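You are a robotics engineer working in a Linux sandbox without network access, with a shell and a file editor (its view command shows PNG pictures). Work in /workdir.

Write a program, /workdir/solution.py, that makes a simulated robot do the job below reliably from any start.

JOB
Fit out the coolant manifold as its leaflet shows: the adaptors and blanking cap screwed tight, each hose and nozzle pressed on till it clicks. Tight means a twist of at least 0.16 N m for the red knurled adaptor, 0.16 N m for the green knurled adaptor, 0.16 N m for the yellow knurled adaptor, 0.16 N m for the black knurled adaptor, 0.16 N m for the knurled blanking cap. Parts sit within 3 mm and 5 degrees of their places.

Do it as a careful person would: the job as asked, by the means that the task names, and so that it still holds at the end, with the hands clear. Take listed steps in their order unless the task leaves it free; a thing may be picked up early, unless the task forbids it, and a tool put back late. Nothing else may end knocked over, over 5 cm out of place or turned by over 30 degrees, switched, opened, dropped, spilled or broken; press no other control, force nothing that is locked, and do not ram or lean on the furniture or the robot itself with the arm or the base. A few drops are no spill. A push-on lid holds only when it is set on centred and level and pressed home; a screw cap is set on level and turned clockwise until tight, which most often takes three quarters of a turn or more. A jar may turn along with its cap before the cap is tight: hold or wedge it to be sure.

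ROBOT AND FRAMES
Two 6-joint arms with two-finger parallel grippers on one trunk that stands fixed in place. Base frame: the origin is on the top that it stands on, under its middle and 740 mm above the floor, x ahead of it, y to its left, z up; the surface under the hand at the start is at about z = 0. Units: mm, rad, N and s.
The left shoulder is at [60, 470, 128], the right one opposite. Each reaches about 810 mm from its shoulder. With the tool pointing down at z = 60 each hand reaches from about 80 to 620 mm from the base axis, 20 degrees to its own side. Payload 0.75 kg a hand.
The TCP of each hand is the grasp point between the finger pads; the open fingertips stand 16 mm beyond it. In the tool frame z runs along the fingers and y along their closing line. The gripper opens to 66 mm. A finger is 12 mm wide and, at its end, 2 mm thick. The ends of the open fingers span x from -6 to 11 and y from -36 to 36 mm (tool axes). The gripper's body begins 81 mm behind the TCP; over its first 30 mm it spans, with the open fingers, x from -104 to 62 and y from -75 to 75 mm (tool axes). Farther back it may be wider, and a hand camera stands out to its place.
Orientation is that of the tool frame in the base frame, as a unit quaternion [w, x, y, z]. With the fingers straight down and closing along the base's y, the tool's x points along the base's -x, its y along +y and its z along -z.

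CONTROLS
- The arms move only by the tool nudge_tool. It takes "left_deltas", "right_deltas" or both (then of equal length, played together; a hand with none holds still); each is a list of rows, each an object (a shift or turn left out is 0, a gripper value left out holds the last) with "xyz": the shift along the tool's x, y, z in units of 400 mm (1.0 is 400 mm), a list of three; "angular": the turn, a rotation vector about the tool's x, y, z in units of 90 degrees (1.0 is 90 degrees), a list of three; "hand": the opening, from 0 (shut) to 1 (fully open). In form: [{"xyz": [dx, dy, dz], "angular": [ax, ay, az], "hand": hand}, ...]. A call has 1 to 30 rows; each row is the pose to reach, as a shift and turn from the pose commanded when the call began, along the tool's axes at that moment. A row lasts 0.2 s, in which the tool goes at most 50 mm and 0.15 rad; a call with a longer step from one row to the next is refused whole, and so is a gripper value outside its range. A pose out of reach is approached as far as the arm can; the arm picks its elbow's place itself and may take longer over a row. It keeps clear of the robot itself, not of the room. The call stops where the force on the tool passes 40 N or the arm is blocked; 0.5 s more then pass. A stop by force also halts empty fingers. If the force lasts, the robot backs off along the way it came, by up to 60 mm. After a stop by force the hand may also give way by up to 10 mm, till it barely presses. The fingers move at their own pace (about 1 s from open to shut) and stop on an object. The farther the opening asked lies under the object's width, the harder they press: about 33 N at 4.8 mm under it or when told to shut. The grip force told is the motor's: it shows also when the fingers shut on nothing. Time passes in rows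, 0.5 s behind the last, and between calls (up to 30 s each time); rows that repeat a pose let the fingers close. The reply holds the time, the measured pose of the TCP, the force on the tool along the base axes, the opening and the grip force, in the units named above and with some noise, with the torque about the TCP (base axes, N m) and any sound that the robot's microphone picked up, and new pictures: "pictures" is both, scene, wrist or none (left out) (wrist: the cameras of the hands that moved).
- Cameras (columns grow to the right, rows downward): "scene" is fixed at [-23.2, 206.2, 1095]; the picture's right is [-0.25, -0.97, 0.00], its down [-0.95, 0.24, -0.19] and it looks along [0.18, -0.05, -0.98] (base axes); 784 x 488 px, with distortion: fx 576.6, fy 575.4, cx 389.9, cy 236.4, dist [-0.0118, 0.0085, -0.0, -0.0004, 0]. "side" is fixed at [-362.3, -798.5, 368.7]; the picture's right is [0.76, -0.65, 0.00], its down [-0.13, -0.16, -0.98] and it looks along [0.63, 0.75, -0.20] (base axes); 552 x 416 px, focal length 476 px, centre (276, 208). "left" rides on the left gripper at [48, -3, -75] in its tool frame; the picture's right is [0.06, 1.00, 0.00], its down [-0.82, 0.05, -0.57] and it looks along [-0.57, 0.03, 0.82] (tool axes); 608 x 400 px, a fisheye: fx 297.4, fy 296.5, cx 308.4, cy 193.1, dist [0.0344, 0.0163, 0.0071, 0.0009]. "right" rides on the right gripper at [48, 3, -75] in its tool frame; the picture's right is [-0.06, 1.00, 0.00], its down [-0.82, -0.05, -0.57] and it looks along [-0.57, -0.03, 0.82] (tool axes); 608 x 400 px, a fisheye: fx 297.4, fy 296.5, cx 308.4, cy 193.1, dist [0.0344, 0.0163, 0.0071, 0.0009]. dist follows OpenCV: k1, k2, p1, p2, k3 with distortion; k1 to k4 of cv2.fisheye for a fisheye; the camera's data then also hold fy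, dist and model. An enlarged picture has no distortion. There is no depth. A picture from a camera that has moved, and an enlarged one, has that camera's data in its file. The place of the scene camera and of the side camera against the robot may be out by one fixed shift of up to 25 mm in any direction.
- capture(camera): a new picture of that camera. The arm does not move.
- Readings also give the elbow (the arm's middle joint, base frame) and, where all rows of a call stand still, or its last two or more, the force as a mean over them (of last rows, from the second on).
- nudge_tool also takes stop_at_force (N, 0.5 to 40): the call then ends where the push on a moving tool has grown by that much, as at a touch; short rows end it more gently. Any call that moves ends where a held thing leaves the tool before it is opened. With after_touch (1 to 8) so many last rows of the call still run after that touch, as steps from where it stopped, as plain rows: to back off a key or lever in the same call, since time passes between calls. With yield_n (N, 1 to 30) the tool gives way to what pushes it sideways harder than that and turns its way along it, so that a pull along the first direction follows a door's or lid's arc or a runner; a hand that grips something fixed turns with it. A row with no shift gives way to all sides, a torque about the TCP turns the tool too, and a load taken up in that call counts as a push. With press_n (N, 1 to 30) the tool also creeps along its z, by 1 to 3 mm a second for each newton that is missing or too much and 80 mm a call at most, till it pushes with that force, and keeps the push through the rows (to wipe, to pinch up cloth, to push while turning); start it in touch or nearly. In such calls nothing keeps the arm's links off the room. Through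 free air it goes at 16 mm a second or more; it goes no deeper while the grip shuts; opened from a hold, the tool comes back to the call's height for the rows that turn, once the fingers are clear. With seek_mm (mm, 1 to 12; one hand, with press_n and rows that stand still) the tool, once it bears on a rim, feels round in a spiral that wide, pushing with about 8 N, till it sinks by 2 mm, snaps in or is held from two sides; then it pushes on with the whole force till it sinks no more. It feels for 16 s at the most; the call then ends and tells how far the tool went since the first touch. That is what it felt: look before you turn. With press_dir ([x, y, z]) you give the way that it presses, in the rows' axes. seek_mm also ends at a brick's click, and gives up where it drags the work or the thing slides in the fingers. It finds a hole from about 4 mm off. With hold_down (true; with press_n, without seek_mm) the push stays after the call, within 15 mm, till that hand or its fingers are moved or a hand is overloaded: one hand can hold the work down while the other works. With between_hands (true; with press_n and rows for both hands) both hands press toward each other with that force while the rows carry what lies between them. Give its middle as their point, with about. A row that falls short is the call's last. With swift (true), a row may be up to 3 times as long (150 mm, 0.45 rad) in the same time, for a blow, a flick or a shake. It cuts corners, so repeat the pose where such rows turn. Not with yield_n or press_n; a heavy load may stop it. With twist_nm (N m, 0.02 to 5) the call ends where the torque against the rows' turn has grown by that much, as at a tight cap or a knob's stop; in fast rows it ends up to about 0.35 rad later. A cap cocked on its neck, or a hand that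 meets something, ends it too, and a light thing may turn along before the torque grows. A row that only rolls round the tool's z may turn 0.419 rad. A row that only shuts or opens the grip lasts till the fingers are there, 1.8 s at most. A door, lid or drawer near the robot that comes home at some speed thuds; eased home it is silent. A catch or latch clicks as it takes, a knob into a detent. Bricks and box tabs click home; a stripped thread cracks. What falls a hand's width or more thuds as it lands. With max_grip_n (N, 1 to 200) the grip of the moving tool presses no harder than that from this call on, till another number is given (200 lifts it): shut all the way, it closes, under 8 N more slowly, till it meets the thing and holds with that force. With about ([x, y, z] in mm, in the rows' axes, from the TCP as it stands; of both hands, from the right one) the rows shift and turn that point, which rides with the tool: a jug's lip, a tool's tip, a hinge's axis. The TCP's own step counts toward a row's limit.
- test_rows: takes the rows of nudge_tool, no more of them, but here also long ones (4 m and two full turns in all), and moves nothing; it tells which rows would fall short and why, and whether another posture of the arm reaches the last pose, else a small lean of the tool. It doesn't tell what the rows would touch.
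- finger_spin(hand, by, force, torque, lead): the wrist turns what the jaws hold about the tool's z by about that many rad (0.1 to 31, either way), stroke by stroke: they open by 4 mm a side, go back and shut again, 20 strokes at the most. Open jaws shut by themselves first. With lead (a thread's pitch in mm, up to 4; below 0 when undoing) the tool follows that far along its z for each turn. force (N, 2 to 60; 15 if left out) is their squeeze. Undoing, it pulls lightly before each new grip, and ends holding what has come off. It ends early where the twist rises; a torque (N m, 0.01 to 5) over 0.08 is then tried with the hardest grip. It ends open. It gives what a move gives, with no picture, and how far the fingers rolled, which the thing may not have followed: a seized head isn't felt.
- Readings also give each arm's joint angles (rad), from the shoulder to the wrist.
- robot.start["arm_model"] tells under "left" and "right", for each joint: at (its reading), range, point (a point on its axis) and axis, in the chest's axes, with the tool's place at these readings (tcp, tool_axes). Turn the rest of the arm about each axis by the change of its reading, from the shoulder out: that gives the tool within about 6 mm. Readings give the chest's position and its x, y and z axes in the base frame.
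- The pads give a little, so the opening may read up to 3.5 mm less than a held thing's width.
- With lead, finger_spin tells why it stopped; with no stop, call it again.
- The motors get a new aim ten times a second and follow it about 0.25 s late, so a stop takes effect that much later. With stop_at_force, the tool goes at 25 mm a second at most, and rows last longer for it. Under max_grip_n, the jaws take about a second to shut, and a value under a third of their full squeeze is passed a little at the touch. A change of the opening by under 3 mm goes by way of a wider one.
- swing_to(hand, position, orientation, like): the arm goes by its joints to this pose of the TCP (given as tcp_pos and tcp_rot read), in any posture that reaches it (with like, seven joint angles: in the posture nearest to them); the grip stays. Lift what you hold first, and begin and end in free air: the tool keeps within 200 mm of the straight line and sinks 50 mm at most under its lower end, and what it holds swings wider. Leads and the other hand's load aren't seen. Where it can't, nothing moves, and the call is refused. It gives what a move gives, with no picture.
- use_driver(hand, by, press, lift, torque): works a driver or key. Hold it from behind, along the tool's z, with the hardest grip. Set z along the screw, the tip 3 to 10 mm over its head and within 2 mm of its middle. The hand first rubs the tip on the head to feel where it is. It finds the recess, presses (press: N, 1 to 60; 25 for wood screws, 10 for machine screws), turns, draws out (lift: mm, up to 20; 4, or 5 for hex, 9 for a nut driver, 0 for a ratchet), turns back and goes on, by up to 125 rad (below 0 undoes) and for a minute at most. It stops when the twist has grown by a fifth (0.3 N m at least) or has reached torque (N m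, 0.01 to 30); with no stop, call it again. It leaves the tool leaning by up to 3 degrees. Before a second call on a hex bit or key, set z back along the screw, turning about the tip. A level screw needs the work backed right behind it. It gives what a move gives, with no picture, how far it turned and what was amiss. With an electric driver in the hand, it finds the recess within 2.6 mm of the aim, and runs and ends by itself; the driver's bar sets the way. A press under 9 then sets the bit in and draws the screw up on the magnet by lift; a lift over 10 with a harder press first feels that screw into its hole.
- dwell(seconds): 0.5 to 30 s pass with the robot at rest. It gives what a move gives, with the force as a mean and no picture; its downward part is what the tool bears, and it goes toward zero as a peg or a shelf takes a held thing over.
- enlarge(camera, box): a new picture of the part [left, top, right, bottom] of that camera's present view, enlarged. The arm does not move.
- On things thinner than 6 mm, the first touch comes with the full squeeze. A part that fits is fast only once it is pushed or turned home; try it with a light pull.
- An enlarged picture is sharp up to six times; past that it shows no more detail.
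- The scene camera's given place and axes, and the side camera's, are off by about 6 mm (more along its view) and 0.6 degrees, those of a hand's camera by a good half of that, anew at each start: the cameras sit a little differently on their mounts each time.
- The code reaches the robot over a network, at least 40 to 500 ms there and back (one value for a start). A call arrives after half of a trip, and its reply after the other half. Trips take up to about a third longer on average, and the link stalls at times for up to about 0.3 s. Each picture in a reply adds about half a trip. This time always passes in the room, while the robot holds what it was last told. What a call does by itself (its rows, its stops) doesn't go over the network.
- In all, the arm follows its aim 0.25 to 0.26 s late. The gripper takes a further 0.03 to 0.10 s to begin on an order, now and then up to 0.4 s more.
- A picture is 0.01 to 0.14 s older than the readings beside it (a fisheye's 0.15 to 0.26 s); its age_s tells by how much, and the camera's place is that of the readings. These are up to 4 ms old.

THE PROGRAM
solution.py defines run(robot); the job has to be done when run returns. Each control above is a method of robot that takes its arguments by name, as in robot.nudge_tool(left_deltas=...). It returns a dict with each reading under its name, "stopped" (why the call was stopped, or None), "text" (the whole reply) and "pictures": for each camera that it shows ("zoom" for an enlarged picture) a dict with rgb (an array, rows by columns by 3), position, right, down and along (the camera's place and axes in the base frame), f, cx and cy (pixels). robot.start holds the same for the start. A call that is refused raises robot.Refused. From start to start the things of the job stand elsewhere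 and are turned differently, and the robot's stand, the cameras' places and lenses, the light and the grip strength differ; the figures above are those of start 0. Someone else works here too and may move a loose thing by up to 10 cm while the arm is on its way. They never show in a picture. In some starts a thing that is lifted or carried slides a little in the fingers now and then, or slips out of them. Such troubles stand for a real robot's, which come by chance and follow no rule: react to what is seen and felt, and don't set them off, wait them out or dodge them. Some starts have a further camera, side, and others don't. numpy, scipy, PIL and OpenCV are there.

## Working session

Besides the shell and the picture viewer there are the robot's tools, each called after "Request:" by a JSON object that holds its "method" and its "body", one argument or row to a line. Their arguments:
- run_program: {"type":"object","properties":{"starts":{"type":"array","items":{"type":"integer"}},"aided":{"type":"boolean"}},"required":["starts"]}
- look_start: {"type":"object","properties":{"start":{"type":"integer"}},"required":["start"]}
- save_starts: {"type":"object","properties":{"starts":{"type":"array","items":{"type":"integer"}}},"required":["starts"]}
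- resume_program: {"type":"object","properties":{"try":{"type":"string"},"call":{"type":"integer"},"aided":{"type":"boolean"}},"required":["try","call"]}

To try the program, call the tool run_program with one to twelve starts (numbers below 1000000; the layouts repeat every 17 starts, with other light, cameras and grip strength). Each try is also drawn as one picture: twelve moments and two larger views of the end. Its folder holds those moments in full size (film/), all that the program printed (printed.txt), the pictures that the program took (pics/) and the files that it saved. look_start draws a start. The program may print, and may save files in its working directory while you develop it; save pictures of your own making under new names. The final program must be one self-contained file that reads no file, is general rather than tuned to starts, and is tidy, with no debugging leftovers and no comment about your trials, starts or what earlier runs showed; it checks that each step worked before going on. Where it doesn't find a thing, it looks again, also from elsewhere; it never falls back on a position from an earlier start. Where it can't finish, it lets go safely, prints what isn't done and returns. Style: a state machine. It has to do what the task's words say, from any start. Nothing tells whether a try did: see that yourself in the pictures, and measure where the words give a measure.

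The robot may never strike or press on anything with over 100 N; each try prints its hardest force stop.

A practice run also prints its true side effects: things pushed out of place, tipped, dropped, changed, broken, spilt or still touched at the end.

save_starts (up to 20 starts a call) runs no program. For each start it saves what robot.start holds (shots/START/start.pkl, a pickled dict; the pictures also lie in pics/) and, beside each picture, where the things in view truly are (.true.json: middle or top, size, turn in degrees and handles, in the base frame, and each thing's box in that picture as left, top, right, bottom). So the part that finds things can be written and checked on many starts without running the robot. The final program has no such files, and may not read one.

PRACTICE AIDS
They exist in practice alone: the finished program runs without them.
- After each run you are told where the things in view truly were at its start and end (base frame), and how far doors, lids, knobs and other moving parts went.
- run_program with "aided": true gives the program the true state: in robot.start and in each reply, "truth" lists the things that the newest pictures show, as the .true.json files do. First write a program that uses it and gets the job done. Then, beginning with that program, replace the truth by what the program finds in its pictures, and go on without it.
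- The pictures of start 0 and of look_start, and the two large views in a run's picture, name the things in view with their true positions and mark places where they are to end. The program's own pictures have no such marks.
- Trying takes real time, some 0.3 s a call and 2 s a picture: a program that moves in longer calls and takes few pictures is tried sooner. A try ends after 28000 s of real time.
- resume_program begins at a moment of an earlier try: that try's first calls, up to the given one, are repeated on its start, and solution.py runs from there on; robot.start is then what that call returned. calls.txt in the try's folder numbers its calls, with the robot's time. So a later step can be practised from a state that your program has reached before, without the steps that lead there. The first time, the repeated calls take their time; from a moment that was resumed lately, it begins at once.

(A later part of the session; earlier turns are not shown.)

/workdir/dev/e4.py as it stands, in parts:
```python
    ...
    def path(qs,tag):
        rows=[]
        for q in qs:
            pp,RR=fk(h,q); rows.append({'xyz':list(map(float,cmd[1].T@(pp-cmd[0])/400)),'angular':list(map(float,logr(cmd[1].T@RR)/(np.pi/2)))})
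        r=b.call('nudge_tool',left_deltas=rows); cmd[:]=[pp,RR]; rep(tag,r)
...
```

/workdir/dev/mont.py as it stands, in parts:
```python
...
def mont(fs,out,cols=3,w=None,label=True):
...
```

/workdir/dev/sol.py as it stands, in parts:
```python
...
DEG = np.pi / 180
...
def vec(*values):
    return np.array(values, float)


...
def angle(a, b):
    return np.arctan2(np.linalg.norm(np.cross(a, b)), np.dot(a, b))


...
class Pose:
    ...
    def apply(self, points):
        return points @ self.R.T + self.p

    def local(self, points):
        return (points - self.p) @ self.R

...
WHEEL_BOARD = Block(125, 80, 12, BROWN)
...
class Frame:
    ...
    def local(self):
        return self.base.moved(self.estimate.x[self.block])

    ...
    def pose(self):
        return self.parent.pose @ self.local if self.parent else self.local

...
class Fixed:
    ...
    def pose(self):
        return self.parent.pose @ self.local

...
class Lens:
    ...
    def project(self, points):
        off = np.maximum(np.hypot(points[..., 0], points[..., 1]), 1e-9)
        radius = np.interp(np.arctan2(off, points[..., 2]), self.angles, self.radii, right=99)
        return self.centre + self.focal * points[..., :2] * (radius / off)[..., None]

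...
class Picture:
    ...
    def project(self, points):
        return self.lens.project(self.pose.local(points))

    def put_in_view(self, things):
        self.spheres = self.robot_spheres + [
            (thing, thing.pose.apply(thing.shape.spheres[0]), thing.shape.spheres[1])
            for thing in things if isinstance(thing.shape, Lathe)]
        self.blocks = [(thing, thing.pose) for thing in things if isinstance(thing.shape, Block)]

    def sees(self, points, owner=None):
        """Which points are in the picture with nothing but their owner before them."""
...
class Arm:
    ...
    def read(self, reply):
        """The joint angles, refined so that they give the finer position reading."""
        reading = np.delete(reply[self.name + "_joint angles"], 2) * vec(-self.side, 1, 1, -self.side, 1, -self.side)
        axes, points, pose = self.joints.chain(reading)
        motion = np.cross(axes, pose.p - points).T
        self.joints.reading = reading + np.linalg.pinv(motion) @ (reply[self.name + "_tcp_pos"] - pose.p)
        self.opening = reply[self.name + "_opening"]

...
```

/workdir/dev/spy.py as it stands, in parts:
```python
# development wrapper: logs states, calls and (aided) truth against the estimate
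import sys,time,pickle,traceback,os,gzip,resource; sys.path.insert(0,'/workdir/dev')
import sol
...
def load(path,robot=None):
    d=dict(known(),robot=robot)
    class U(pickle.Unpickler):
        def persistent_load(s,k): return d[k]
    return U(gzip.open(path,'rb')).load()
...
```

View /workdir/v/a.png

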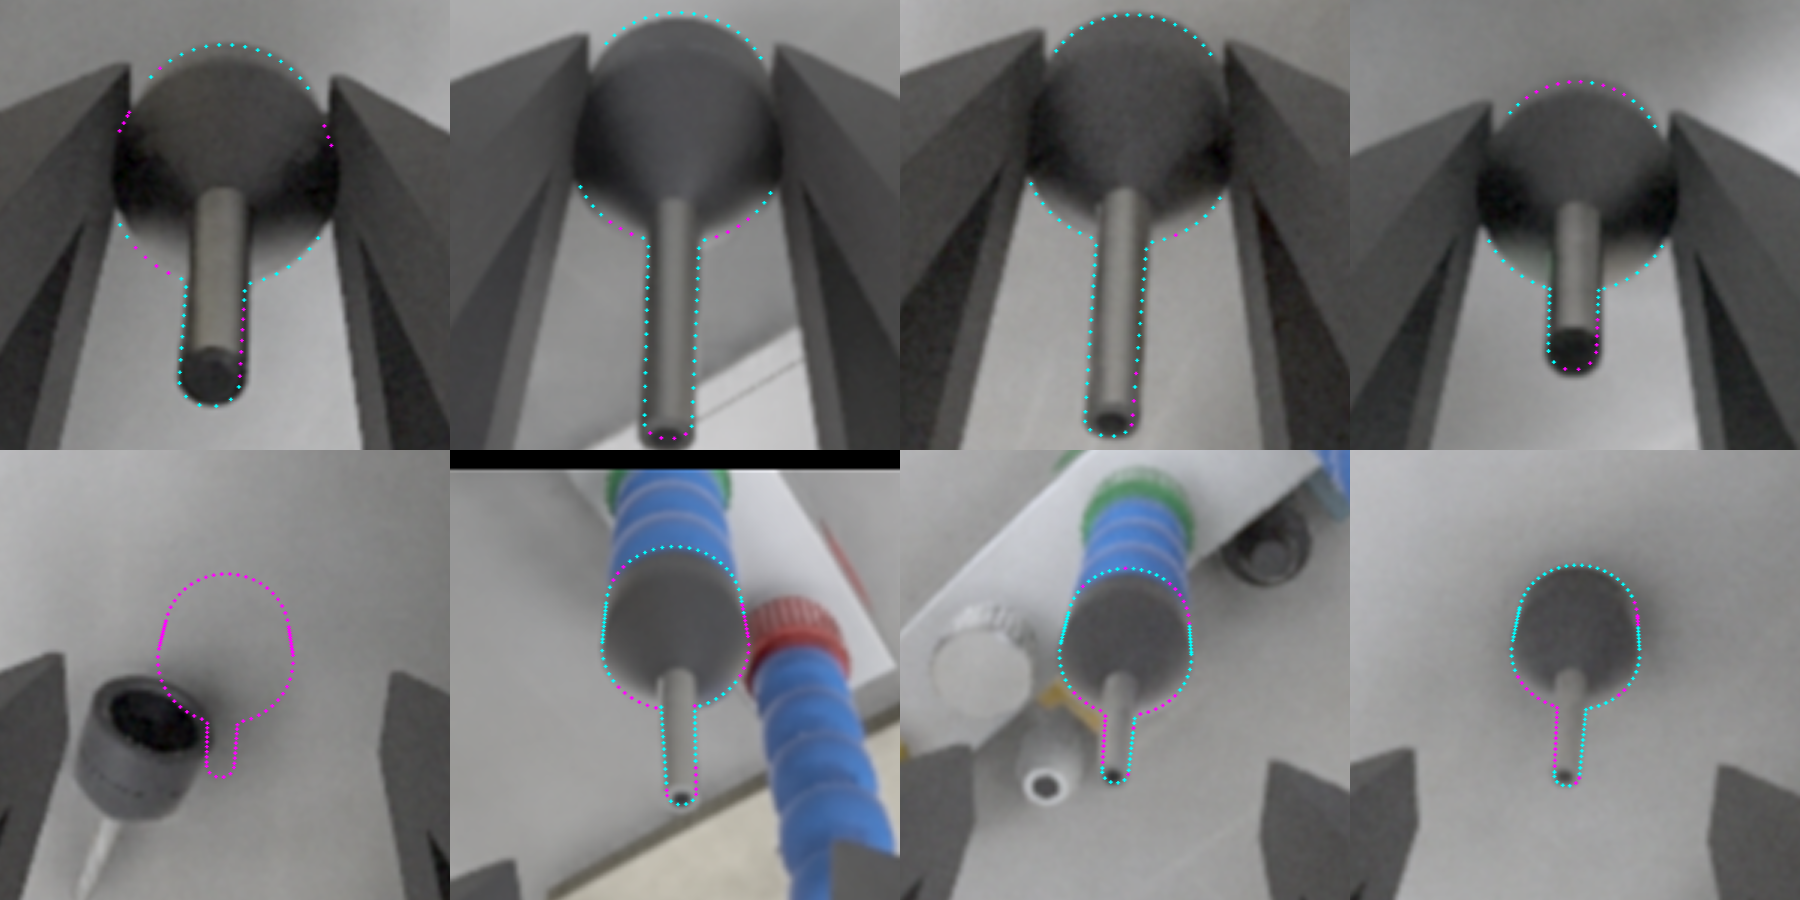

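```bash
cd /workdir; cat > /tmp/l.py <<'P'
import sys; sys.path.insert(0,'/workdir/dev')
import spy,off; from sol import *; from mont import mont
def box(im,pic,t,M):
    P=t.pose.apply(t.shape.skin)
    for i in range(8):
        for j in range(i):
            if bin(i^j).count('1')==1:
                u=pic.project(np.linspace(P[i],P[j],12)); u=u@M[:,:2].T+M[:,2]; cv2.polylines(im,[(u*16).astype(np.int32)],False,(0,0,255),1,cv2.LINE_AA,4)
ims=[]
for s in range(17):
    b,truth=spy.load(f'benches/b{s}.gz'); w=[t for t in b.fixtures if t.shape is WHEEL_BOARD][0]; t=truth['wheel pack leaflet']; a=truth['wheel arbor']
    print(s,w.pose.local(vec(*t['centre'])).round(),t['size'],t['yaw'],'board yaw %.0f'%(np.arctan2(w.pose.R[1,0],w.pose.R[0,0])/DEG),w.pose.local(vec(*a['centre'])).round(),w.pose.p.round())
for s,k in((3,3),(9,2),(0,1)):
    b,truth,pics=spy.load(f'benches/p{s}.gz'); br=[t for t in b.fixtures if isinstance(t,Fixed) and t.parent is b.manifold and t.shape.size<30 and isinstance(t.shape,Block)]
    for t in br[:k+1][-2:]:
        c=t.pose.apply(t.shape.middle)
        for q in pics: q.lab=q.lab.astype(np.float32); q.put_in_view([b.manifold])
        Q=[q for q in pics[1:] if q.sees(c[None]).all()]; q=max(Q,key=lambda q:angle(q.pose.p-c,Z)/np.linalg.norm(q.pose.p-c)**1.5)
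        u=q.project(c); M=np.array([[5,0,150-5*u[0]],[0,5,150-5*u[1]]]); im=cv2.warpAffine((cv2.cvtColor(q.lab,cv2.COLOR_LAB2BGR).clip(0,1)**.7*255).astype(np.uint8),M,(300,300),flags=cv2.INTER_CUBIC); box(im,q,t,M); ims.append(im)
mont(ims,'v/a.png',6)
P
python3 /tmp/l.py
```

```text
0 [ 257. -184.  133.] [420.0, 193.0, 265.0] -90.0 board yaw -0 [ 81.  40. 104.] [ 273. -375.    0.]Traceback (most recent call last):
  File "/tmp/l.py", line 11, in <module>
    b,truth=spy.load(f'benches/b{s}.gz'); w=[t for t in b.fixtures if t.shape is WHEEL_BOARD][0]; t=truth['wheel pack leaflet']; a=truth['wheel arbor']
                                                                                                    ~~~~~^^^^^^^^^^^^^^^^^^^^^^
KeyError: 'wheel pack leaflet'
```

View /workdir/v/a.png

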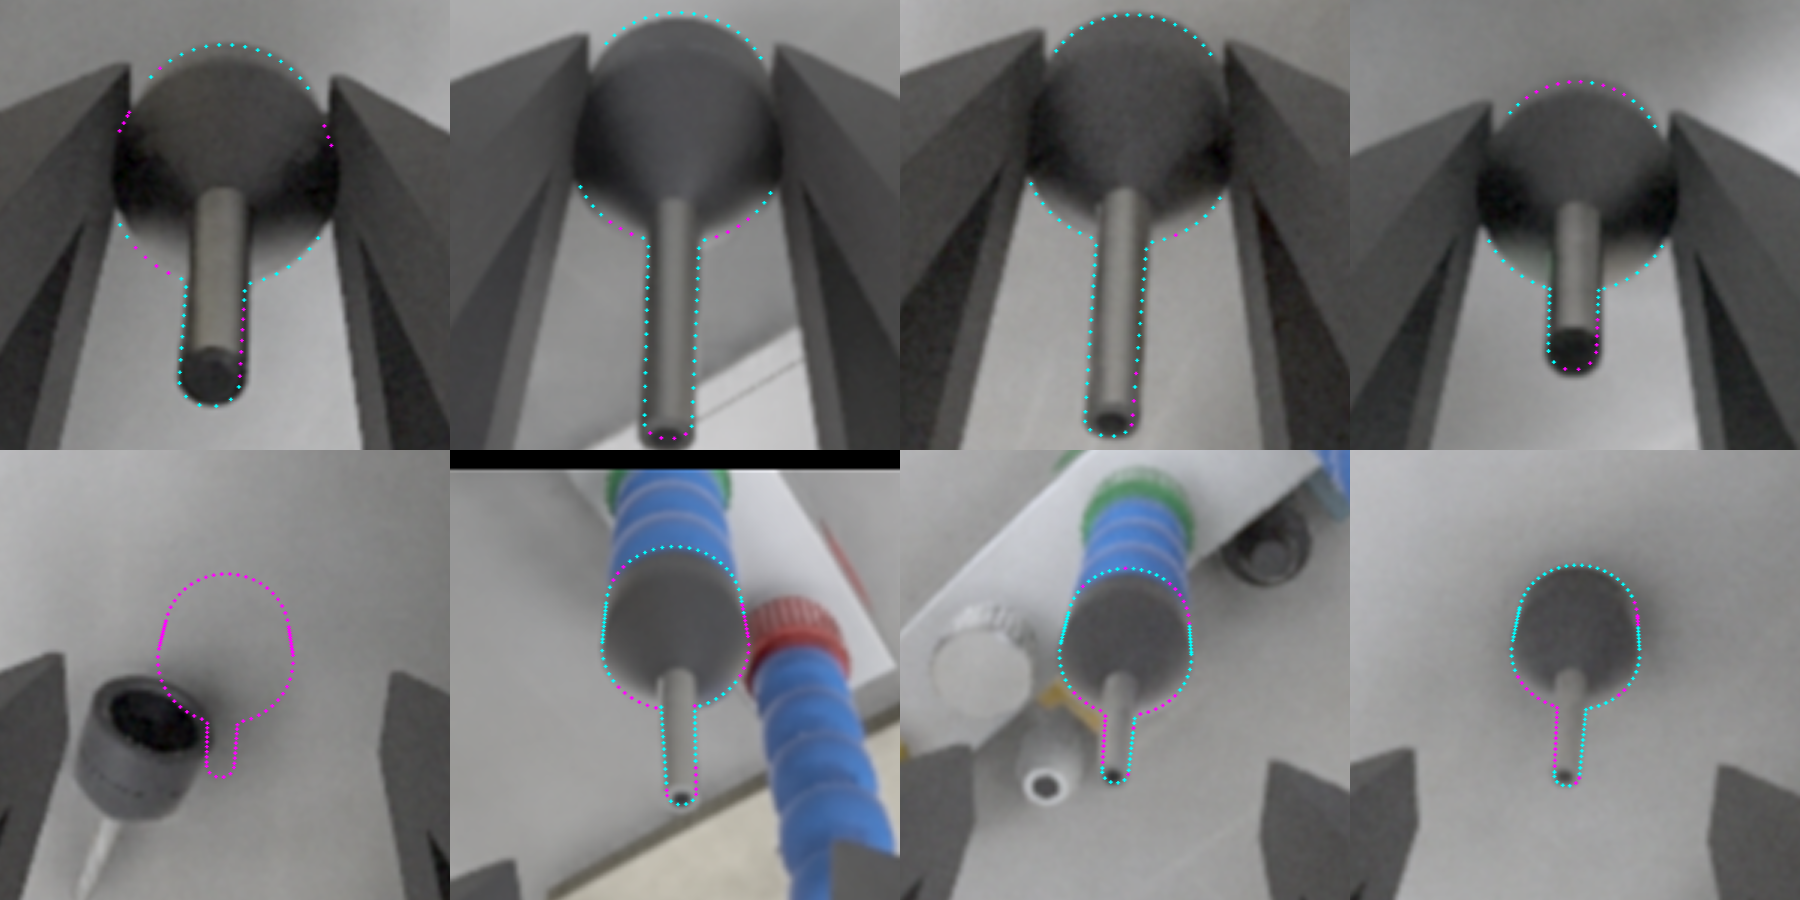

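```bash
cd /workdir; python3 - <<'P'
s=open('/tmp/l.py').read()
s=s.replace("t=truth['wheel pack leaflet']; a=truth['wheel arbor']","a=truth['wheel arbor']")
s=s.replace("print(s,w.pose.local(vec(*t['centre'])).round(),t['size'],t['yaw'],","print(s,[(n[:7],(w if 'wheel' in n else b.manifold).pose.local(vec(*t['centre'])).round().tolist(),t['yaw']) for n,t in truth.items() if 'leaflet' in n],[b.manifold.pose.local(t.pose.p).round().tolist() for t in b.fixtures if t.shape.height==300],")
s=s.replace(",w.pose.local(vec(*a['centre'])).round(),",",")
open('/tmp/l.py','w').write(s)
P
python3 /tmp/l.py
```

```text
0 [('wheel p', [257.0, -184.0, 133.0], -90.0), ('coolant', [285.0, 5.0, 133.0], -91.0)] [[232.0, 8.0, -18.0]] board yaw -0 [ 273. -375.    0.]
1 [('coolant', [290.0, -4.0, 133.0], -90.0)] [[236.0, 6.0, -18.0]] board yaw 1 [ 380. -422.    0.]
2 [('coolant', [286.0, -6.0, 133.0], -90.0)] [[234.0, -2.0, -18.0]] board yaw 1 [ 382. -420.    0.]
3 [('coolant', [294.0, 4.0, 133.0], -90.0)] [[236.0, 0.0, -18.0]] board yaw -0 [ 368. -425.    0.]
4 [('coolant', [276.0, -5.0, 133.0], -89.0)] [[222.0, -3.0, -18.0]] board yaw 0 [ 374. -423.    0.]
5 [('coolant', [284.0, 32.0, 133.0], -88.0)] [[230.0, 25.0, -18.0]] board yaw 0 [ 373. -376.    0.]
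6 [('coolant', [260.0, 132.0, 133.0], -89.0)] [[208.0, 130.0, -18.0]] board yaw 0 [ 378. -423.    0.]
7 [('coolant', [296.0, -4.0, 133.0], -90.0)] [[236.0, 2.0, -18.0]] board yaw 1 [ 322. -421.    0.]
8 [('coolant', [289.0, -1.0, 133.0], -90.0)] [[236.0, 2.0, -18.0]] board yaw 0 [ 378. -424.    0.]
9 [('coolant', [289.0, -37.0, 133.0], -90.0)] [[234.0, -32.0, -18.0]] board yaw 0 [ 323. -372.    0.]
10 [('coolant', [291.0, -9.0, 133.0], -91.0)] [[230.0, -2.0, -18.0]] board yaw 0 [ 373. -422.    0.]
11 [('wheel p', [252.0, -191.0, 133.0], -90.0), ('coolant', [279.0, 40.0, 133.0], -88.0)] [[222.0, 43.0, -18.0]] board yaw 0 [ 326. -321.    0.]
12 [('coolant', [290.0, 2.0, 133.0], -90.0)] [[236.0, 2.0, -18.0]] board yaw 0 [ 375. -425.    0.]
13 [('coolant', [291.0, 8.0, 133.0], -90.0)] [[234.0, -4.0, -18.0]] board yaw -1 [ 367. -428.    0.]
14 [('coolant', [290.0, -20.0, 133.0], -90.0)] [[242.0, -9.0, -18.0]] board yaw 0 [ 380. -371.    0.]
15 [('coolant', [276.0, 31.0, 133.0], -90.0)] [[220.0, 24.0, -18.0]] board yaw -0 [ 372. -327.    0.]
16 [('coolant', [291.0, -1.0, 133.0], -90.0)] [[236.0, 2.0, -18.0]] board yaw 0 [ 376. -424.    0.]
```

View /workdir/v/a.png

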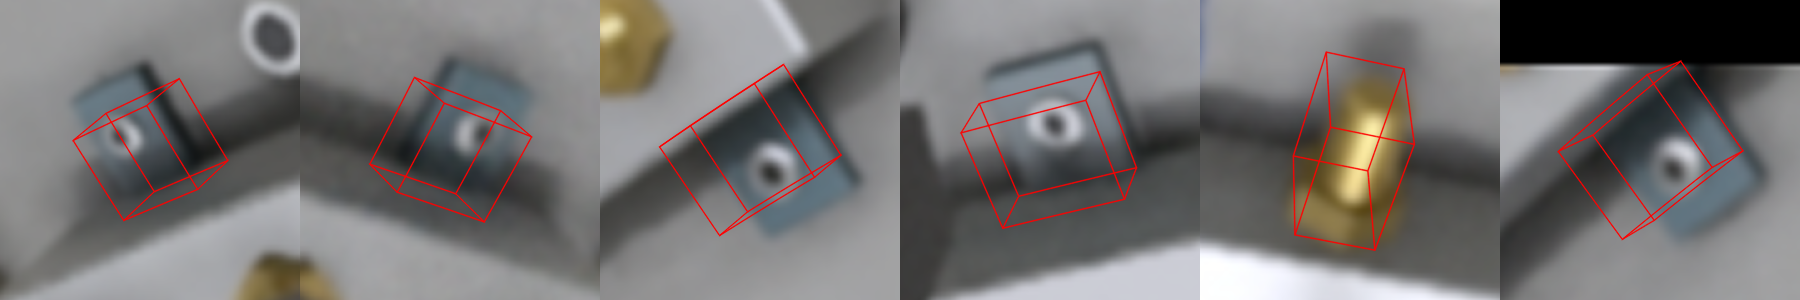

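```bash
cd /workdir; cat > /tmp/l2.py <<'P'
import sys; sys.path.insert(0,'/workdir/dev')
import spy,off; from sol import *; from mont import mont
def box(im,pic,t,M):
    P=t.pose.apply(t.shape.skin)
    for i in range(8):
        for j in range(i):
            if bin(i^j).count('1')==1:
                u=pic.project(np.linspace(P[i],P[j],12)); u=u@M[:,:2].T+M[:,2]; cv2.polylines(im,[(u*16).astype(np.int32)],False,(0,0,255),1,cv2.LINE_AA,4)
ims=[]
for s in (10,13,11):
    b,truth,pics=spy.load(f'benches/p{s}.gz'); q=pics[0]; M=np.array([[.45,0,0],[0,.45,0]]); im=cv2.resize((cv2.cvtColor(q.lab.astype(np.float32),cv2.COLOR_LAB2BGR).clip(0,1)*255).astype(np.uint8),None,fx=.45,fy=.45,interpolation=cv2.INTER_AREA)
    for t in b.fixtures:
        if isinstance(t.shape,Block) and t.shape.size>60: box(im,q,t,M)
    ims.append(im)
    q=pics[8]; M=np.array([[1.,0,0],[0,1.,0]]); im=(cv2.cvtColor(q.lab.astype(np.float32),cv2.COLOR_LAB2BGR).clip(0,1)*255).astype(np.uint8)
    for t in b.fixtures:
        if isinstance(t.shape,Block) and t.shape.size>200: box(im,q,t,M)
    ims.append(cv2.resize(im,ims[0].shape[1::-1]))
mont(ims[::2]+ims[1::2],'v/b.png',3)
P
python3 /tmp/l2.py
```

```text
(no output)
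```

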